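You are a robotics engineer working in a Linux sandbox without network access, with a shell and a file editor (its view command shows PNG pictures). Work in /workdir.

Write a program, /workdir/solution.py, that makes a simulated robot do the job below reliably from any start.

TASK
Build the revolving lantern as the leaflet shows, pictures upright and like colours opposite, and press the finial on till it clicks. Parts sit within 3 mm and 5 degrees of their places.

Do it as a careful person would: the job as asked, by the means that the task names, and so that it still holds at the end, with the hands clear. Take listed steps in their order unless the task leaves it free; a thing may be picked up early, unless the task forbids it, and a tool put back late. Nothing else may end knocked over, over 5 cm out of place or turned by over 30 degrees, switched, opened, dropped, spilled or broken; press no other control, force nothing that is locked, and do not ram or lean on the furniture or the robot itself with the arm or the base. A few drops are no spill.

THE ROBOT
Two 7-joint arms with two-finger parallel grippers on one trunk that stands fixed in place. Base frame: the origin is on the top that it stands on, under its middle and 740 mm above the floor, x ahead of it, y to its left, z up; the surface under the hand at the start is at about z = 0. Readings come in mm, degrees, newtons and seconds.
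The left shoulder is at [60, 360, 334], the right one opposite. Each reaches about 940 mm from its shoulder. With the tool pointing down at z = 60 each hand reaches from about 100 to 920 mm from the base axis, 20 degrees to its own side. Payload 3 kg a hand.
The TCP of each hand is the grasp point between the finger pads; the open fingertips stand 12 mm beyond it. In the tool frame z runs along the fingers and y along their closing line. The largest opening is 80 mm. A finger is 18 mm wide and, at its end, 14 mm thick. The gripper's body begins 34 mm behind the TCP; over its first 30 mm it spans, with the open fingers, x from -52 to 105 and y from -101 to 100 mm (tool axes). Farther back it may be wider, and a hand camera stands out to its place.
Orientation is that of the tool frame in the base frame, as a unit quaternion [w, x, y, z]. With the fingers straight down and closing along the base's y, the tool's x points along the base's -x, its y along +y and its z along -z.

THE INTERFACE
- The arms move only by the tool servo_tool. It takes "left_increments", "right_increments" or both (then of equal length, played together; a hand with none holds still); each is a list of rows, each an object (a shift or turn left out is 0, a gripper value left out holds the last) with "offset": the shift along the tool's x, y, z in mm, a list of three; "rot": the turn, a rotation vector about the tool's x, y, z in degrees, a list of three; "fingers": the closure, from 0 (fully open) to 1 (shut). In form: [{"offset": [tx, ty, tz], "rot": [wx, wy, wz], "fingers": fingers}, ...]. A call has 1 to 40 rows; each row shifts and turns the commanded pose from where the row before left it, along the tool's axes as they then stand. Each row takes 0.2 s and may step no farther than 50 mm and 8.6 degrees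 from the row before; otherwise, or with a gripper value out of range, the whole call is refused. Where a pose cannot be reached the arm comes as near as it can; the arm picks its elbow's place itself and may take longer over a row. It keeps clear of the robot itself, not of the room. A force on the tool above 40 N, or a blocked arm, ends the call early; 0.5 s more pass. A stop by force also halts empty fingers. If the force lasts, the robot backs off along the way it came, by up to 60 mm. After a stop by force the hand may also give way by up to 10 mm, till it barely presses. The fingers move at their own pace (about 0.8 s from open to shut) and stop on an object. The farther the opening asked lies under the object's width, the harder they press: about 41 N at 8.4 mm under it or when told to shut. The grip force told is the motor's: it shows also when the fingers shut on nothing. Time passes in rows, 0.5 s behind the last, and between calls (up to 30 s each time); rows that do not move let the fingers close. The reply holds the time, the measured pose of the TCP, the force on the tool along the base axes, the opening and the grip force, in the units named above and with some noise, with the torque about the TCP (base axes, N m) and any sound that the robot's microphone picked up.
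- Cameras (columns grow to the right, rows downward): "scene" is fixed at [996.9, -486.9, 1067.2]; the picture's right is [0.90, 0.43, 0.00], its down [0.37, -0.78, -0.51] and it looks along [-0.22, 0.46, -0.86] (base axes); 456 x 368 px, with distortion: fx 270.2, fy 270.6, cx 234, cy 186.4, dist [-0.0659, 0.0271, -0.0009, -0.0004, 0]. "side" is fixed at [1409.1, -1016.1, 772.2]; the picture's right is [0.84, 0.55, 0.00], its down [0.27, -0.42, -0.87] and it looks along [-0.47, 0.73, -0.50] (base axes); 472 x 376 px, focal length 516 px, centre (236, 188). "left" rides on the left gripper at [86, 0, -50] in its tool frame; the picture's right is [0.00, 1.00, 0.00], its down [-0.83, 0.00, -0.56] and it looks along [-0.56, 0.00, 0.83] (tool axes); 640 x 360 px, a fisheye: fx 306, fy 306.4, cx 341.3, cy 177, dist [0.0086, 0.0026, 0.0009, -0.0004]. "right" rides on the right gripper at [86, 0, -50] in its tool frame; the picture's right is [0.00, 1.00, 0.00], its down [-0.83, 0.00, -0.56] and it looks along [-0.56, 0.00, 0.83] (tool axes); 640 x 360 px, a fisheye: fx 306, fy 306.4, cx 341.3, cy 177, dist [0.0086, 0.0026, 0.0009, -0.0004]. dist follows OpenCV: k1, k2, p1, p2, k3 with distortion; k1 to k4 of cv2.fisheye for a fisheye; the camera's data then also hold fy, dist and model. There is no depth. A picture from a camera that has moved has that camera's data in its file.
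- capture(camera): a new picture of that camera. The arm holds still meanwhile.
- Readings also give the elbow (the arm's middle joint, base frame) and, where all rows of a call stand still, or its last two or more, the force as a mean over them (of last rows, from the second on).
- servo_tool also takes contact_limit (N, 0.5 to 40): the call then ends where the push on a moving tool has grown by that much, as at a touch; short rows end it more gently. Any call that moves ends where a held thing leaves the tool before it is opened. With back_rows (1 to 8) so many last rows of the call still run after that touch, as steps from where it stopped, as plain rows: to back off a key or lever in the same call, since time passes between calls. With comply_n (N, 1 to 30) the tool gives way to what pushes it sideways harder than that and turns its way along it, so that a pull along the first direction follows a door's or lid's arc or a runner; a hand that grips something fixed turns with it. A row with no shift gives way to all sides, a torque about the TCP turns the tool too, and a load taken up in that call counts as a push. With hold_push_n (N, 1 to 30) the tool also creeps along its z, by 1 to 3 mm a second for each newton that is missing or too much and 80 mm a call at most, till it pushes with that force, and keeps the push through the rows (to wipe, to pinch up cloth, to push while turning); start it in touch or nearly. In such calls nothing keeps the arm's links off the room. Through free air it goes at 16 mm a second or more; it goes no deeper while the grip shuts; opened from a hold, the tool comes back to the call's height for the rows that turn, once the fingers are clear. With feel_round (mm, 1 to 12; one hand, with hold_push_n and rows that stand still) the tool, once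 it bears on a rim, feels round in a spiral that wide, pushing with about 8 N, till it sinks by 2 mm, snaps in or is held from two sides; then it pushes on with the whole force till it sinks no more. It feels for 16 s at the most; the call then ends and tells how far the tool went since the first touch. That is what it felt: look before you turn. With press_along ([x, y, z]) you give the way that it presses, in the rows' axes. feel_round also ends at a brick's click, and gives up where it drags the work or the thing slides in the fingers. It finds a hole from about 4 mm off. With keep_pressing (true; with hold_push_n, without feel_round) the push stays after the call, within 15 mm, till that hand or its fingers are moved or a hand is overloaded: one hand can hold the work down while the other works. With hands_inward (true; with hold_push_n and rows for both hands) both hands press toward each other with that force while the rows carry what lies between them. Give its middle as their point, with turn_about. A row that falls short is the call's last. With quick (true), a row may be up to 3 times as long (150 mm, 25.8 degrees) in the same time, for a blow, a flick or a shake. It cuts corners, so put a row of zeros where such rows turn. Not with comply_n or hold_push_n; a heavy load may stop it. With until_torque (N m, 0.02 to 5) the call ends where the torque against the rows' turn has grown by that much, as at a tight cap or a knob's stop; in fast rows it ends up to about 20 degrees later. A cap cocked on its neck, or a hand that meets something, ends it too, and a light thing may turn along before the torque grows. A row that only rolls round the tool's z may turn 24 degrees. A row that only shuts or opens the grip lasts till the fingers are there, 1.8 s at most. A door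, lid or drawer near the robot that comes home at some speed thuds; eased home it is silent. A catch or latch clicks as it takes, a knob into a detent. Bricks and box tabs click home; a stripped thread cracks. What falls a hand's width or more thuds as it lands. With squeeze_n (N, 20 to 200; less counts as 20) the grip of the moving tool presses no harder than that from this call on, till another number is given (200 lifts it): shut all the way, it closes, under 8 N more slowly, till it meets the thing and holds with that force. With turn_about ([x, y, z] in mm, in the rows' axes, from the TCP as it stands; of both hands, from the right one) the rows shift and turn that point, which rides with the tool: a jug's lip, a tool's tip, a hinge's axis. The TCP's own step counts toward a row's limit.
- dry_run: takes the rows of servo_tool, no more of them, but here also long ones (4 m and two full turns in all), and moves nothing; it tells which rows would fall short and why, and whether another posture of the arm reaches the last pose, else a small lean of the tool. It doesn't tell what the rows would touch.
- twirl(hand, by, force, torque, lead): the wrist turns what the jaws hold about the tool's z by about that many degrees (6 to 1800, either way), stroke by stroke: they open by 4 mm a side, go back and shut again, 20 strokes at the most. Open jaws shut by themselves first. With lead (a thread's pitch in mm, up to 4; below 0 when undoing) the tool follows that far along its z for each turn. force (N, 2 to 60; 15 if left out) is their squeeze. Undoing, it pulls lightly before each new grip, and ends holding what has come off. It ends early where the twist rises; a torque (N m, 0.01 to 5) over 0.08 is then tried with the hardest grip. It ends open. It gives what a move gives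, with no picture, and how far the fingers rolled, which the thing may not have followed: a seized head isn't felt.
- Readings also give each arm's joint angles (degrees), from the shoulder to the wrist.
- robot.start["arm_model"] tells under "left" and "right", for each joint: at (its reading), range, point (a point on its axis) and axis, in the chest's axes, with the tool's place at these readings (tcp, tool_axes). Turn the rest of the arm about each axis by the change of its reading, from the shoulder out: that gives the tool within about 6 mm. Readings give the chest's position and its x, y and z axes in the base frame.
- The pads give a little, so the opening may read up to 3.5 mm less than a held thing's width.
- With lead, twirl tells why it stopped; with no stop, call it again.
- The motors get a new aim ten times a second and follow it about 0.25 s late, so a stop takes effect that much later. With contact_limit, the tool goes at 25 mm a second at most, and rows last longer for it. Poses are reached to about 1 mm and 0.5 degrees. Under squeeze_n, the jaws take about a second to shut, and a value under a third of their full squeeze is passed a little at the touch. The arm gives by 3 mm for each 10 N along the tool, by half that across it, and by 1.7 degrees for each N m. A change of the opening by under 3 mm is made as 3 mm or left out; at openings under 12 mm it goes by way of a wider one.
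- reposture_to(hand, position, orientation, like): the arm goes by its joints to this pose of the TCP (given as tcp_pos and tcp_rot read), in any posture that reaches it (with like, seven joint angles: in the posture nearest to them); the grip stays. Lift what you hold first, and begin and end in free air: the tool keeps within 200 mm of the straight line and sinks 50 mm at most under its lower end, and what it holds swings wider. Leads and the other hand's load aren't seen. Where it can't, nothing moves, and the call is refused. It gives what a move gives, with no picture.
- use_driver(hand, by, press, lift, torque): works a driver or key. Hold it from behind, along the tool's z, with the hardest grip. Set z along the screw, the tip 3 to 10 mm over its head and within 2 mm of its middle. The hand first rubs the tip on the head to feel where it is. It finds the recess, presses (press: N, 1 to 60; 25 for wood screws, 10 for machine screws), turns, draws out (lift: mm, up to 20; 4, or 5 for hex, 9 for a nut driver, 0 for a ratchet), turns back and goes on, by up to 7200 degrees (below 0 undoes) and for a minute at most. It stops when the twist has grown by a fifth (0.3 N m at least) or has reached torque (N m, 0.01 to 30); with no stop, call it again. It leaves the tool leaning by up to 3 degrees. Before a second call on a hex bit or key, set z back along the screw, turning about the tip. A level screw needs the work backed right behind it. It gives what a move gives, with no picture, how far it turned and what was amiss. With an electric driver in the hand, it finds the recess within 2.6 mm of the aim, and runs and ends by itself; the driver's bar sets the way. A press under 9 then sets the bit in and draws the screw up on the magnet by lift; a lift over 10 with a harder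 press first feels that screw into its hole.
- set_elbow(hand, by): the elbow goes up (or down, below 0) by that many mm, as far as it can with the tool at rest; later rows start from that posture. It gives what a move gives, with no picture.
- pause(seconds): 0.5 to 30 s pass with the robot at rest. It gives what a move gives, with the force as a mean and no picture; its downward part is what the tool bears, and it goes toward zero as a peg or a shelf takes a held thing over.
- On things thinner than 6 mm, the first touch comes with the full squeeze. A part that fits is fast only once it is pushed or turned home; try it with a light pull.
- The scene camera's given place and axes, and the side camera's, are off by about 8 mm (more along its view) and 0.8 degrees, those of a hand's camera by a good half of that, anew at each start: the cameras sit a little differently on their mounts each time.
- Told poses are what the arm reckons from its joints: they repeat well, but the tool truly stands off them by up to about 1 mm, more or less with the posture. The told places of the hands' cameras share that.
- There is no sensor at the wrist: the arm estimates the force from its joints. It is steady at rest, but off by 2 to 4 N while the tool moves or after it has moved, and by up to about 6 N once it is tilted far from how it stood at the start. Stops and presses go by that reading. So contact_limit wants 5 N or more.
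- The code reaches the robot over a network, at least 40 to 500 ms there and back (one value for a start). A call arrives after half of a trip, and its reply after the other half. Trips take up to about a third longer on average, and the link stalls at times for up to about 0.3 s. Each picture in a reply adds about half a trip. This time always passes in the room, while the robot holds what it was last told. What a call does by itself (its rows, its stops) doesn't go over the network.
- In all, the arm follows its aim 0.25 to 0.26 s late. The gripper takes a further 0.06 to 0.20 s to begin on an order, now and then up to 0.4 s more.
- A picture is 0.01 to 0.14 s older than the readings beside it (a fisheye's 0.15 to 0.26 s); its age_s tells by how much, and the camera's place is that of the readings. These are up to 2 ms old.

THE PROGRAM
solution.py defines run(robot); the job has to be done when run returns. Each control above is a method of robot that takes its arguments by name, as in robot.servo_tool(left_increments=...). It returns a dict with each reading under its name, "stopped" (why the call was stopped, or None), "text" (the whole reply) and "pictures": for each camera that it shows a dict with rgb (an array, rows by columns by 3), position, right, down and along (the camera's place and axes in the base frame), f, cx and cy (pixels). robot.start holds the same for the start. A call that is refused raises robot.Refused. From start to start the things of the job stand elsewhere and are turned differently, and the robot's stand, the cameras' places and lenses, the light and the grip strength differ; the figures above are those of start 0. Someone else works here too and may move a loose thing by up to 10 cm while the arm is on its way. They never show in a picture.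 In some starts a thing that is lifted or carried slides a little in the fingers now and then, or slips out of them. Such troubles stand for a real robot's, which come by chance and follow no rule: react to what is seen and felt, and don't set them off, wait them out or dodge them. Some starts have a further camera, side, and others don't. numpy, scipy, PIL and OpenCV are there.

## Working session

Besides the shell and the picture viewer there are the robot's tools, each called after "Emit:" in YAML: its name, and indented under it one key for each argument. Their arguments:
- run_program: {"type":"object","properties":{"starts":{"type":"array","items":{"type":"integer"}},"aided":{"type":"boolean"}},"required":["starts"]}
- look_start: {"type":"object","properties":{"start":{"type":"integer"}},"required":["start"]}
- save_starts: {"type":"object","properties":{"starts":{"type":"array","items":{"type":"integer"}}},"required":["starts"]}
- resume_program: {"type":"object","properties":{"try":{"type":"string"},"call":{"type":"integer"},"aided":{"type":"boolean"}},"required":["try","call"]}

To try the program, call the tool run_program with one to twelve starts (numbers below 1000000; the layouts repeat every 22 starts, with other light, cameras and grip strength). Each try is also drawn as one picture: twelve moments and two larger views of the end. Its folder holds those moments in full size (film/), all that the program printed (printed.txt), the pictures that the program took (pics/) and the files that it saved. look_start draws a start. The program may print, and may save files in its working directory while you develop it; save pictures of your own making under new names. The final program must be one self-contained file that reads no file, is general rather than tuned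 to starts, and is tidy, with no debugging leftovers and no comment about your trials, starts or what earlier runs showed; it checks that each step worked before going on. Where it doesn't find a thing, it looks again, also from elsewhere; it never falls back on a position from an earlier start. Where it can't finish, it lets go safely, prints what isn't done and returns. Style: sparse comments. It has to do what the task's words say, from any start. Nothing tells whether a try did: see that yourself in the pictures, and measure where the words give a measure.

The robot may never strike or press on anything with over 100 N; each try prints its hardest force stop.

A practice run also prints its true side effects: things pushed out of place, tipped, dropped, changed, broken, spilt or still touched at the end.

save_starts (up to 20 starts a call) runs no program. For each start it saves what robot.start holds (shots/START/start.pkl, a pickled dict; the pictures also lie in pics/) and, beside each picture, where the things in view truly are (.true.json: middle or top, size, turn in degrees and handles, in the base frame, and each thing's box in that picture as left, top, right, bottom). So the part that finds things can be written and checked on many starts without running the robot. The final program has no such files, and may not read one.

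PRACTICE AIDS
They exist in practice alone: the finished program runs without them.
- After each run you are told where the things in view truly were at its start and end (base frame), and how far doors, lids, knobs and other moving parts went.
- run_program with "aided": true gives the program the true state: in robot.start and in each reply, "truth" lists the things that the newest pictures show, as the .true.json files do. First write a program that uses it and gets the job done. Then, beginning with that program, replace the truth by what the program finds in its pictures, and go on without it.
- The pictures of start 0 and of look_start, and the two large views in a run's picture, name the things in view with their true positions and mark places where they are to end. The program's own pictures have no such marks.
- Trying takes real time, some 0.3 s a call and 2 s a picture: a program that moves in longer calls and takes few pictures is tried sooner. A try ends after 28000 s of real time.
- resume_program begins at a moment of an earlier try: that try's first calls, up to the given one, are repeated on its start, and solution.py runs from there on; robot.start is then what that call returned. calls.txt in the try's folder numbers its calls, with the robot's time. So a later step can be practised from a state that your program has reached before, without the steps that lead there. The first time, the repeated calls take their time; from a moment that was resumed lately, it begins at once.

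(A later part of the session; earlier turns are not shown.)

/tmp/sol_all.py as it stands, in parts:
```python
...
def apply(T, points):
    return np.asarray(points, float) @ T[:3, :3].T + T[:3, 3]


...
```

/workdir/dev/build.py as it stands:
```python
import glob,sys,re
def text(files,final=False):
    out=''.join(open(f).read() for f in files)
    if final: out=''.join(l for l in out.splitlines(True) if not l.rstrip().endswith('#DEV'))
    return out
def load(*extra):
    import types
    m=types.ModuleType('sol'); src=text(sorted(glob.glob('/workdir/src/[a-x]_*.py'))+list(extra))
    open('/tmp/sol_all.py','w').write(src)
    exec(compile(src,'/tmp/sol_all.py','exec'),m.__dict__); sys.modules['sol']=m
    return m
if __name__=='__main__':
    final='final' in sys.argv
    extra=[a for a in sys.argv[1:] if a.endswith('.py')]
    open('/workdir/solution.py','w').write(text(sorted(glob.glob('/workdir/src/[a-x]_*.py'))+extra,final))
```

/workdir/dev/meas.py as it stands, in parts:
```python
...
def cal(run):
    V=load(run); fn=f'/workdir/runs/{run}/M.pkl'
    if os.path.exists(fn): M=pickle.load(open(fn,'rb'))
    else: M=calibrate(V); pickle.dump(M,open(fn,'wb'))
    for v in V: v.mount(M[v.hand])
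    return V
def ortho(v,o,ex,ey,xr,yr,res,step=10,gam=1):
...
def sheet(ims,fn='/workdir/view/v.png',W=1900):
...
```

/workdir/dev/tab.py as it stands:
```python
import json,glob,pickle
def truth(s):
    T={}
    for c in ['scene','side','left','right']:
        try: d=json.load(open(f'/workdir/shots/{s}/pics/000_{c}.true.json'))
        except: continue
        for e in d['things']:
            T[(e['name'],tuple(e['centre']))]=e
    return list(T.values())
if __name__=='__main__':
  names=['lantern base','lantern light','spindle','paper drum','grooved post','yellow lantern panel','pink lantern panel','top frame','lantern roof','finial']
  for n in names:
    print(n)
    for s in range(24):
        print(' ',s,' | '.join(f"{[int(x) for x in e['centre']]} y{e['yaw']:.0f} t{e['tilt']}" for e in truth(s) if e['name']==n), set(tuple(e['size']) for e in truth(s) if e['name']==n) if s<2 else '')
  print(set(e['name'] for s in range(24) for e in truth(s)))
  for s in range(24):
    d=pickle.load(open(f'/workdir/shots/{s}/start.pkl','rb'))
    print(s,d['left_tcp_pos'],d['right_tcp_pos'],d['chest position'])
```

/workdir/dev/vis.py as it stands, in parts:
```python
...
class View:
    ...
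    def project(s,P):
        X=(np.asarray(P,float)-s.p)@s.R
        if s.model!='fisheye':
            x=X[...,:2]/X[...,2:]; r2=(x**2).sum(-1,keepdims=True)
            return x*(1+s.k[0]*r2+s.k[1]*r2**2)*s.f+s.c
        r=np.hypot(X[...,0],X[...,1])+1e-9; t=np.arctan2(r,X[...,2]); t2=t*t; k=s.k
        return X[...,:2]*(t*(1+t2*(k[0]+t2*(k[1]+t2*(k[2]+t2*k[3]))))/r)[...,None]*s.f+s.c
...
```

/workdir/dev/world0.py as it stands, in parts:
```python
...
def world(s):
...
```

View /workdir/view/a.png

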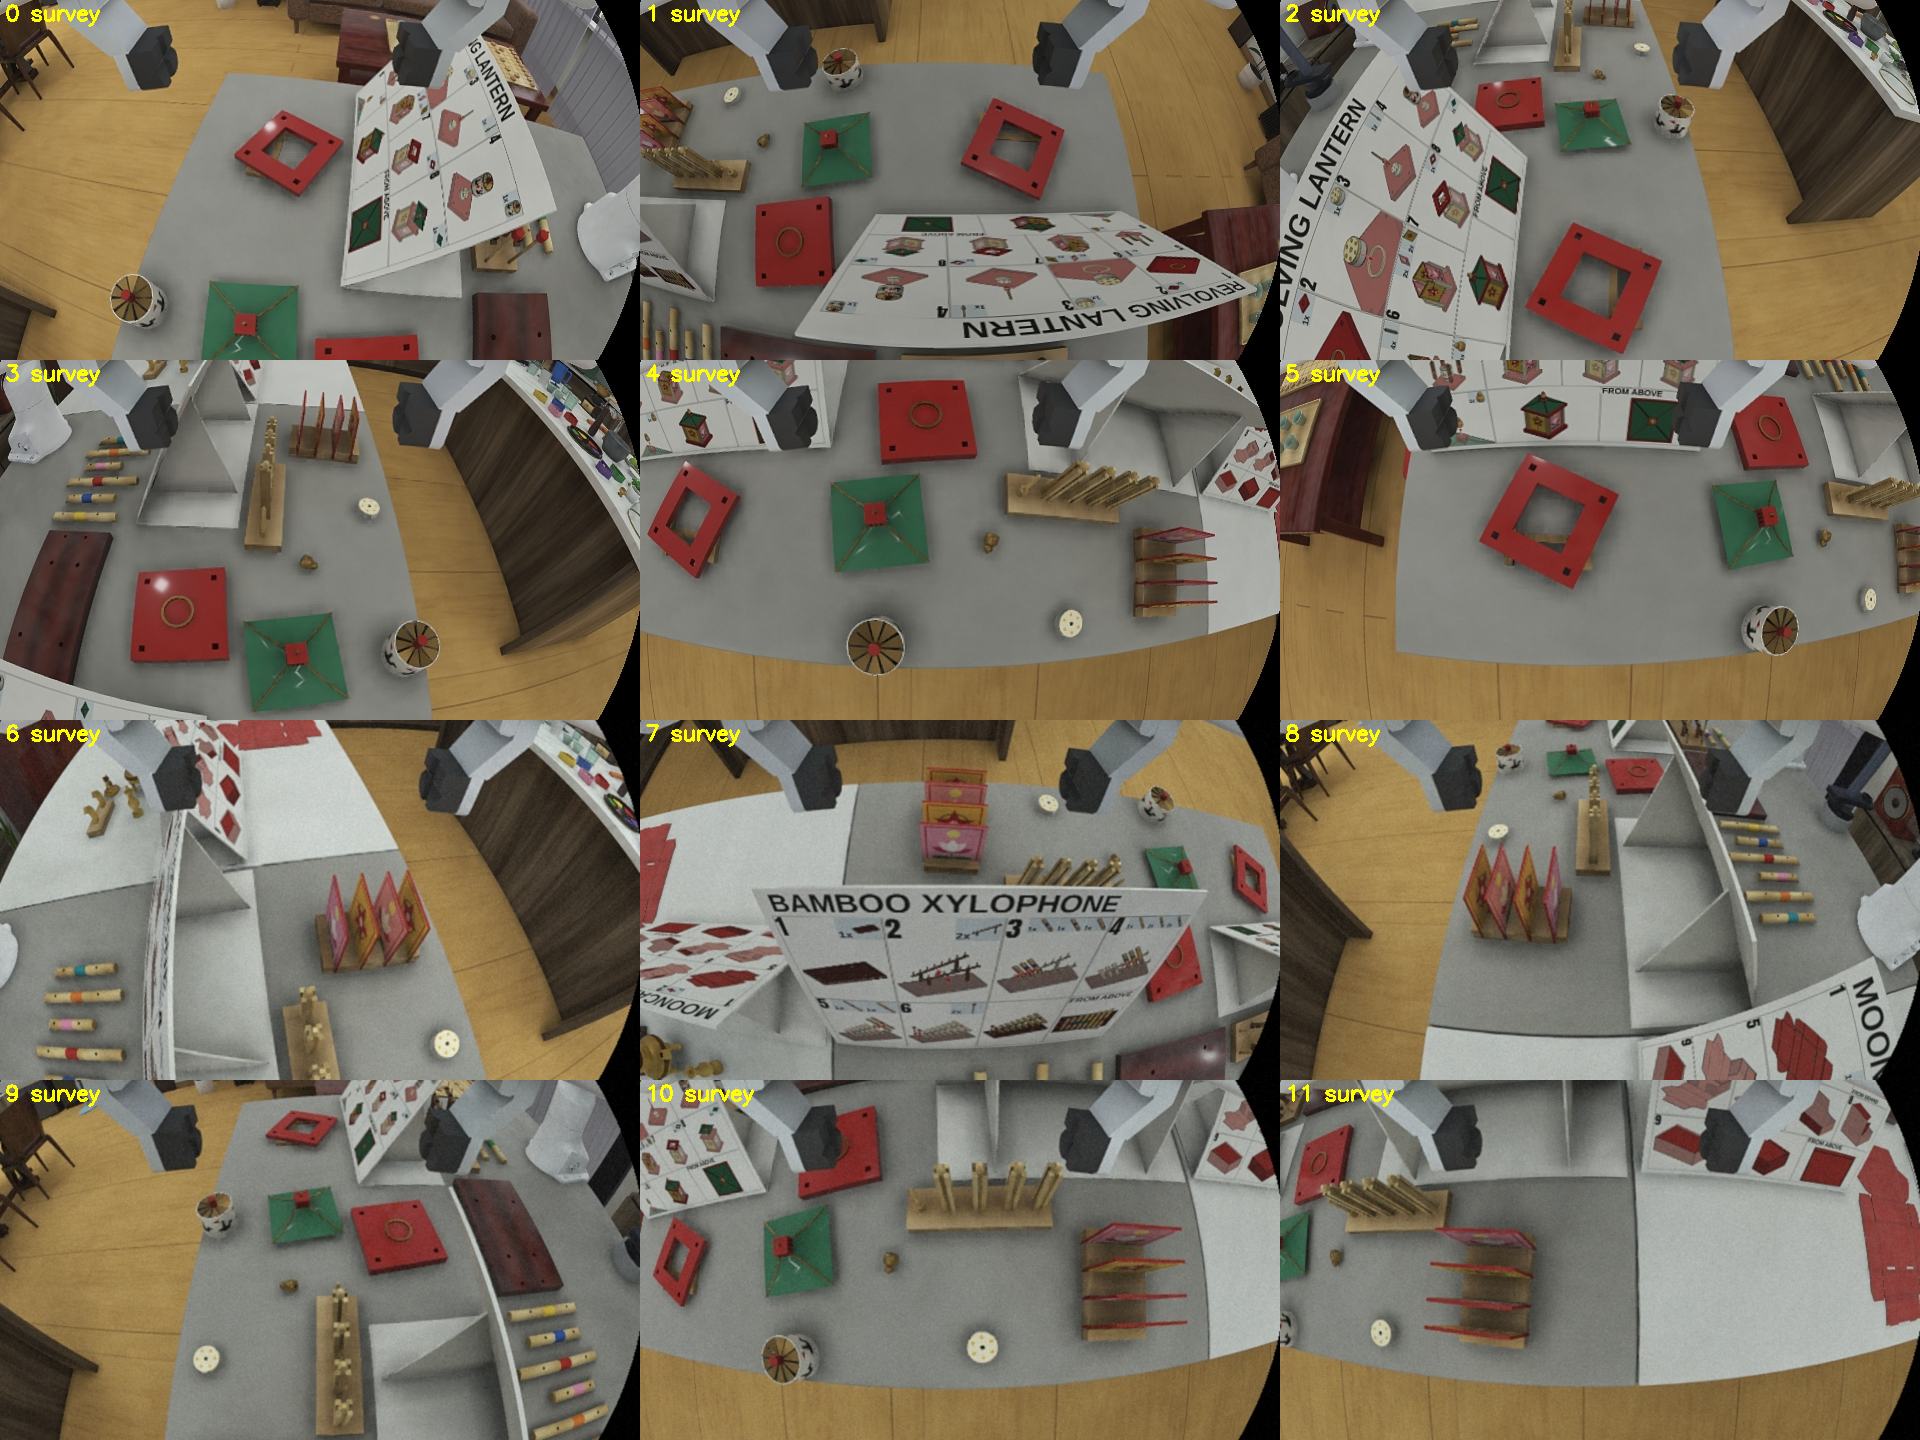

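View /workdir/view/v.png

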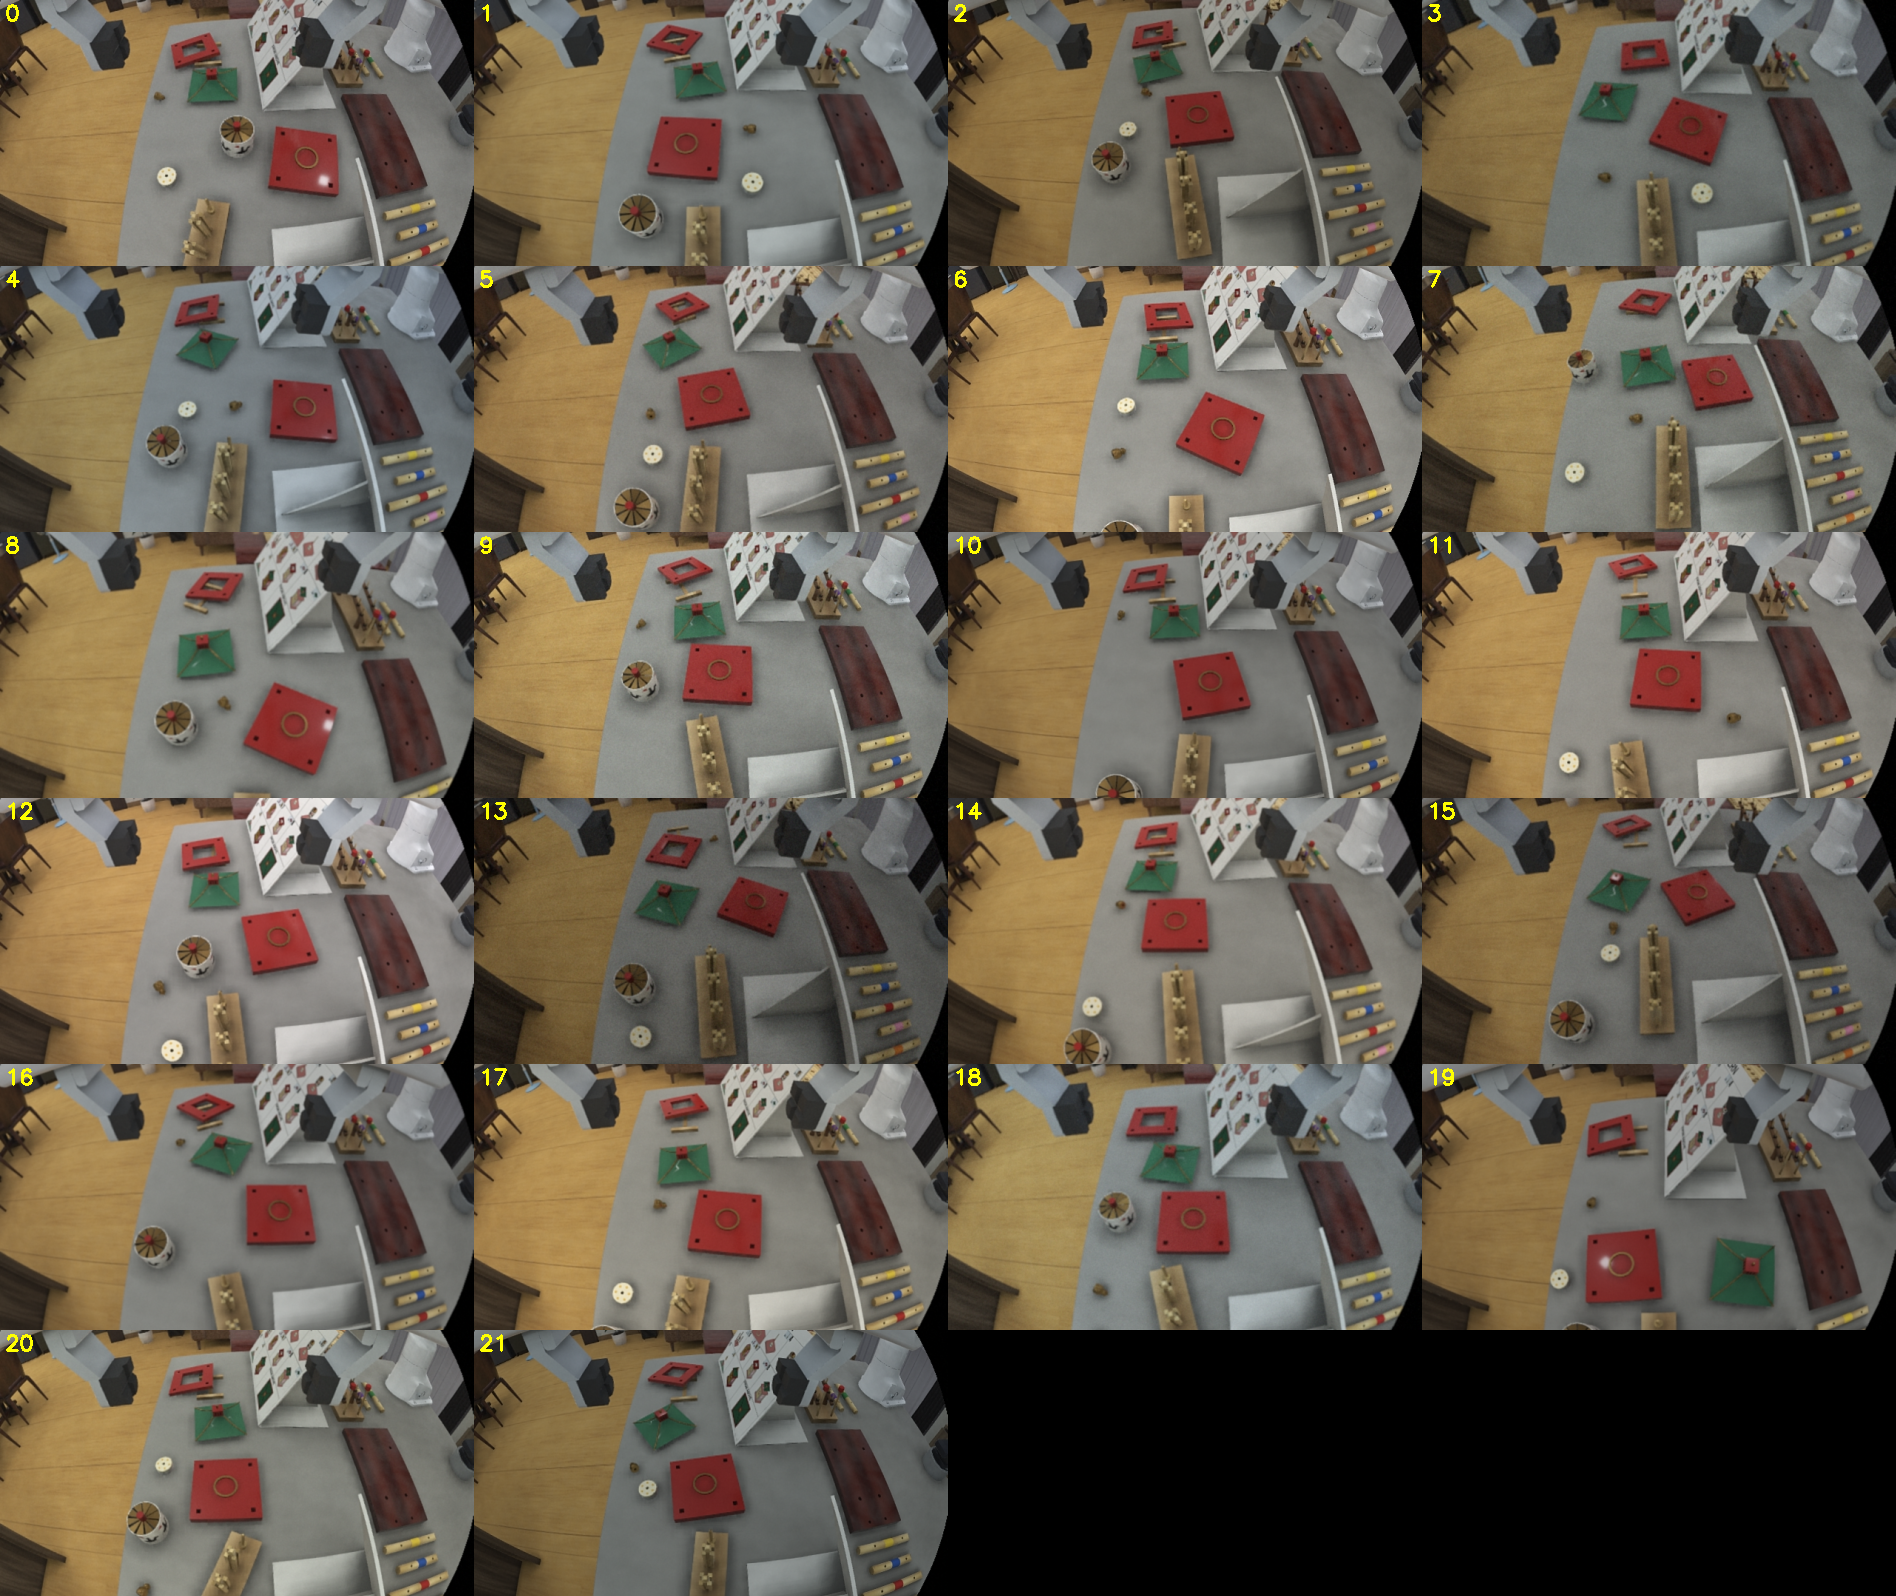

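```bash
cd /workdir/dev; cat > data.py <<'E'
import glob,os,pickle,numpy as np
def rundir(s): return [d for d in sorted(glob.glob(f'/workdir/runs/0[01][069]_start{s}')) if os.path.exists(d+'/log.pkl')][-1]
E
python - <<'E'
import build; build.load()
from sol import *
from world0 import world
from data import *
import meas,time
out={}
t=time.time()
for s in range(22):
    V=meas.cal(os.path.basename(rundir(s))); W=world(s)
    gx=np.stack(np.meshgrid(np.arange(680,930,10),np.arange(-550,450,10),[0]),-1).reshape(-1,3)
    def samp(v,P):
        uv=v.project(P); ok=(uv[:,0]>2)&(uv[:,0]<637)&(uv[:,1]>2)&(uv[:,1]<265)
        return v.rgb[uv[ok,1].round().astype(int),uv[ok,0].round().astype(int)].astype(float)
    g=[]
    for v in V:
        c=samp(v,gx); c=c[(c.max(1)-c.min(1))<.25*c.max(1)]; g.append(np.median(c,0))
    g=np.array(g); print(s,'R',g[:6].mean(0).round(),g[:6,1].round(),'L',g[6:].mean(0).round(),g[6:,1].round())
    ring=lambda r,z:[(r*np.cos(a),r*np.sin(a),z) for a in np.arange(0,6.28,.3)]
    for nm,P in dict(base=ring(40,18),light=ring(8,18),drum=ring(22,54),roof=[(45,0,20),(0,45,20),(-45,0,20),(0,-45,20)],finial=[(0,0,10)],frame=ring(55,12),post3=[(0,0,100),(0,0,120),(0,0,80)]).items():
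        for v,gg in zip(V,g):
            c=samp(v,apply(W[nm][1],P))
            if len(c): out.setdefault(nm,[]).append(np.median(c,0)/gg)
    for v,gg in zip(V,g):
        for nm,P in (('stand',apply(W['post stand'][1],[(x,y,18) for x in range(-90,90,10) for y in (-22,22)])),('floor',[(1500,y,-740) for y in range(-500,500,50)]),('ring',apply(W['base'][1],ring(23,22))),('hub',apply(W['drum'][1],[(0,0,70)])),('leaf',apply(W['base'][1],[(0,0,70)]))):
            c=samp(v,np.array(P))
            if len(c): out.setdefault(nm,[]).append(np.median(c,0)/gg)
for k,c in out.items():
    c=np.array(c); f=np.c_[np.log(c[:,0]/c[:,1]),np.log(c[:,2]/c[:,1]),c.max(1)]
    print(k,np.median(c,0).round(2),*[np.percentile(f[:,i],[15,50,85]).round(2) for i in range(3)])
print(time.time()-t)
E
```

```text
0 R [130. 139. 142.] [137. 140. 139. 131. 137. 148.] L [127. 127. 123.] [124. 131. 126. 136. 121. 124.]
1 R [129. 128. 123.] [134. 130. 132. 126. 126. 123.] L [126. 130. 126.] [130. 145. 123. 123. 126. 130.]
2 R [120. 120. 114.] [128. 115. 117. 122. 115. 121.] L [116. 114. 106.] [104. 124. 109. 111. 116. 120.]
3 R [133. 126. 119.] [135. 126. 132. 126. 117. 122.] L [110. 114. 111.] [110. 119. 111. 115. 121. 111.]
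4 R [136. 140. 138.] [144. 146. 140. 142. 131. 139.] L [117. 124. 127.] [128. 124. 109. 127. 126. 132.]
5 R [119. 122. 118.] [119. 119. 132. 121. 124. 118.] L [121. 119. 114.] [112. 124. 110. 128. 113. 129.]
6 R [134. 140. 140.] [142. 136. 143. 139. 145. 135.] L [140. 139. 132.] [135. 136. 138. 152. 135. 138.]
7 R [124. 124. 118.] [138. 114. 126. 126. 120. 123.] L [128. 130. 123.] [138. 136. 124. 131. 127. 123.]
8 R [137. 138. 135.] [155. 137. 138. 133. 138. 127.] L [132. 132. 128.] [141. 128. 118. 138. 132. 138.]
9 R [130. 132. 128.] [150. 135. 126. 123. 126. 132.] L [144. 146. 140.] [147. 158. 150. 143. 139. 141.]
10 R [131. 134. 131.] [137. 140. 128. 132. 136. 134.] L [126. 125. 120.] [117. 128. 130. 127. 126. 124.]
11 R [133. 128. 122.] [122. 124. 131. 128. 130. 131.] L [143. 140. 132.] [140. 152. 140. 141. 136. 131.]
12 R [134. 132. 128.] [145. 129. 127. 124. 132. 134.] L [134. 132. 128.] [128. 144. 126. 144. 127. 121.]
13 R [125. 130. 127.] [137. 128. 134. 127. 132. 120.] L [96. 96. 92.] [ 88. 104.  98.  95.  91.  98.]
14 R [161. 160. 154.] [158. 162. 161. 168. 148. 164.] L [136. 133. 124.] [114. 147. 124. 136. 139. 135.]
15 R [119. 121. 119.] [117. 126. 127. 125. 113. 117.] L [104. 104. 100.] [101. 113.  94. 105.  97. 112.]
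16 R [126. 128. 123.] [146. 135. 131. 115. 126. 116.] L [128. 128. 124.] [130. 132. 123. 129. 137. 119.]
17 R [150. 150. 141.] [161. 133. 155. 146. 150. 152.] L [128. 126. 117.] [119. 124. 117. 139. 132. 124.]
18 R [135. 131. 120.] [143. 140. 128. 126. 121. 126.] L [129. 135. 133.] [135. 139. 132. 128. 127. 148.]
19 R [118. 126. 128.] [122. 123. 133. 135. 114. 132.] L [107. 107. 104.] [105. 110.  93. 111. 106. 119.]
20 R [121. 126. 122.] [131. 118. 123. 128. 128. 126.] L [125. 126. 117.] [124. 130. 119. 132. 131. 120.]
21 R [132. 136. 133.] [147. 129. 129. 136. 140. 135.] L [109. 113. 110.] [116. 118. 110. 109. 111. 114.]
base [1.06 0.36 0.35] [0.98 1.08 1.19] [-0.04 -0.01  0.02] [1.02 1.06 1.1 ]
light [1.64 1.59 1.44] [0.02 0.03 0.03] [-0.12 -0.1  -0.09] [1.58 1.64 1.71]
drum [0.72 0.56 0.37] [0.21 0.24 0.29] [-0.46 -0.4  -0.35] [0.65 0.72 0.8 ]
roof [0.42 0.74 0.58] [-0.61 -0.57 -0.52] [-0.26 -0.25 -0.22] [0.72 0.74 0.76]
finial [0.8  0.65 0.4 ] [0.2  0.22 0.25] [-0.53 -0.48 -0.44] [0.69 0.8  0.89]
frame [1.08 0.38 0.39] [0.95 1.04 1.13] [-0.03 -0.    0.02] [1.05 1.08 1.12]
post3 [0.8  0.67 0.47] [0.14 0.17 0.19] [-0.41 -0.36 -0.31] [0.66 0.8  0.93]
floor [1.24 1.   0.62] [0.21 0.22 0.23] [-0.5  -0.49 -0.48] [1.2  1.24 1.3 ]
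stand [1.04 0.87 0.65] [0.16 0.17 0.19] [-0.32 -0.3  -0.28] [0.96 1.04 1.08]
ring [0.87 0.52 0.38] [0.39 0.51 0.65] [-0.37 -0.31 -0.25] [0.77 0.87 0.98]
hub [1.07 0.39 0.37] [0.93 1.02 1.13] [-0.05 -0.02  0.01] [1.02 1.07 1.13]
leaf [1.04 0.37 0.36] [0.54 1.04 1.15] [-0.12 -0.02  0.02] [0.95 1.04 1.08]
404.71527075767517
```

```bash
cd /workdir; python -c "
import json;d=json.load(open('shots/3/pics/000_scene.true.json'));print([ (k,v) for k,v in d.items() if k!='things']);
for e in d['things']: print(e)"; cd dev; python - <<'E'
import build; build.load()
from sol import *
from world0 import world
from data import *
import meas
from meas import *
V=cal('005_start0'); W=world(0)
ims=[]
# close-up geometry
def O(i,name,z,r,res,step=10,off=(0,0)):
    T=W[name][1]; o=T[:3,3].copy(); o[2]=z
    return ortho(V[i],o,T[:3,0],T[:3,1],(-r[0],r[0]),(-r[1],r[1]),res,step)
ims.append(O(8,'base',18,(80,80),4))
ims.append(O(5,'frame',24,(80,80),4))
ims.append(O(6,'roof',12,(75,75),4))
ims.append(O(15,'panel stand',26,(60,90),3.5))
ims.append(O(16,'panel stand',26,(60,90),3.5))
ims.append(O(8,'drum',54,(45,45),7))
sheet(ims)
E
```

```text
[('time_s', 0.0)]
{'name': 'lantern base', 'centre': [647.0, -55.0, 11.0], 'size': [140.0, 140.0, 22.0], 'yaw': -116.0, 'tilt': 0, 'foot_top_z': [0.0, 22.0], 'box': [180, 196, 236, 239]}
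{'name': 'lantern light', 'centre': [641.0, 100.0, 9.0], 'size': [40.0, 40.0, 18.0], 'yaw': -115.0, 'tilt': 0, 'foot_top_z': [0.0, 18.0], 'box': [223, 186, 234, 195]}
{'name': 'spindle', 'centre': [733.0, 87.0, 47.0], 'size': [14.0, 14.0, 81.0], 'yaw': 94.0, 'tilt': 0, 'foot_top_z': [6.0, 87.0], 'box': [247, 184, 250, 199]}
{'name': 'paper drum', 'centre': [861.0, 329.0, 36.0], 'size': [68.0, 68.0, 72.0], 'yaw': 173.0, 'tilt': 0, 'foot_top_z': [0.0, 72.0], 'box': [296, 160, 315, 181]}
{'name': 'grooved post', 'centre': [730.0, 127.0, 73.0], 'size': [16.0, 16.0, 132.0], 'yaw': 94.0, 'tilt': 0, 'foot_top_z': [7.0, 139.0], 'box': [250, 165, 256, 193]}
{'name': 'grooved post', 'centre': [727.0, 167.0, 73.0], 'size': [16.0, 16.0, 132.0], 'yaw': 94.0, 'tilt': 0, 'foot_top_z': [7.0, 139.0], 'box': [255, 159, 260, 187]}
{'name': 'grooved post', 'centre': [725.0, 207.0, 73.0], 'size': [16.0, 16.0, 132.0], 'yaw': 94.0, 'tilt': 0, 'foot_top_z': [7.0, 139.0], 'box': [259, 153, 265, 181]}
{'name': 'grooved post', 'centre': [722.0, 247.0, 73.0], 'size': [16.0, 16.0, 132.0], 'yaw': 94.0, 'tilt': 0, 'foot_top_z': [7.0, 139.0], 'box': [263, 148, 269, 175]}
{'name': 'yellow lantern panel', 'centre': [886.0, 430.0, 63.0], 'size': [96.0, 4.0, 109.0], 'yaw': 89.0, 'tilt': 2, 'foot_top_z': [8.0, 117.0], 'box': [315, 135, 327, 169]}
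{'name': 'pink lantern panel', 'centre': [852.0, 430.0, 63.0], 'size': [96.0, 4.0, 109.0], 'yaw': 89.0, 'tilt': 2, 'foot_top_z': [8.0, 117.0], 'box': [308, 134, 320, 161]}
{'name': 'yellow lantern panel', 'centre': [814.0, 431.0, 63.0], 'size': [96.0, 4.0, 109.0], 'yaw': 89.0, 'tilt': 2, 'foot_top_z': [8.0, 117.0], 'box': [298, 131, 311, 163]}
{'name': 'pink lantern panel', 'centre': [776.0, 431.0, 63.0], 'size': [96.0, 4.0, 109.0], 'yaw': 89.0, 'tilt': 2, 'foot_top_z': [8.0, 117.0], 'box': [289, 128, 302, 162]}
{'name': 'top frame', 'centre': [752.0, -344.0, 18.0], 'size': [140.0, 140.0, 12.0], 'yaw': -176.0, 'tilt': 0, 'foot_top_z': [12.0, 24.0], 'box': [148, 263, 218, 323]}
{'name': 'lantern roof', 'centre': [842.0, -158.0, 31.0], 'size': [126.0, 126.0, 62.0], 'yaw': -12.0, 'tilt': 0, 'foot_top_z': [0.0, 62.0], 'box': [214, 236, 272, 283]}
{'name': 'finial', 'centre': [834.0, 57.0, 9.0], 'size': [21.0, 21.0, 30.0], 'yaw': -19.0, 'tilt': 109, 'foot_top_z': [-6.0, 24.0], 'box': [266, 210, 273, 218]}
{'name': 'lantern leaflet', 'centre': [546.0, -381.0, 133.0], 'size': [420.0, 193.0, 265.0], 'yaw': 87.0, 'tilt': 0, 'foot_top_z': [0.0, 265.0], 'box': [10, 162, 189, 351]}
```

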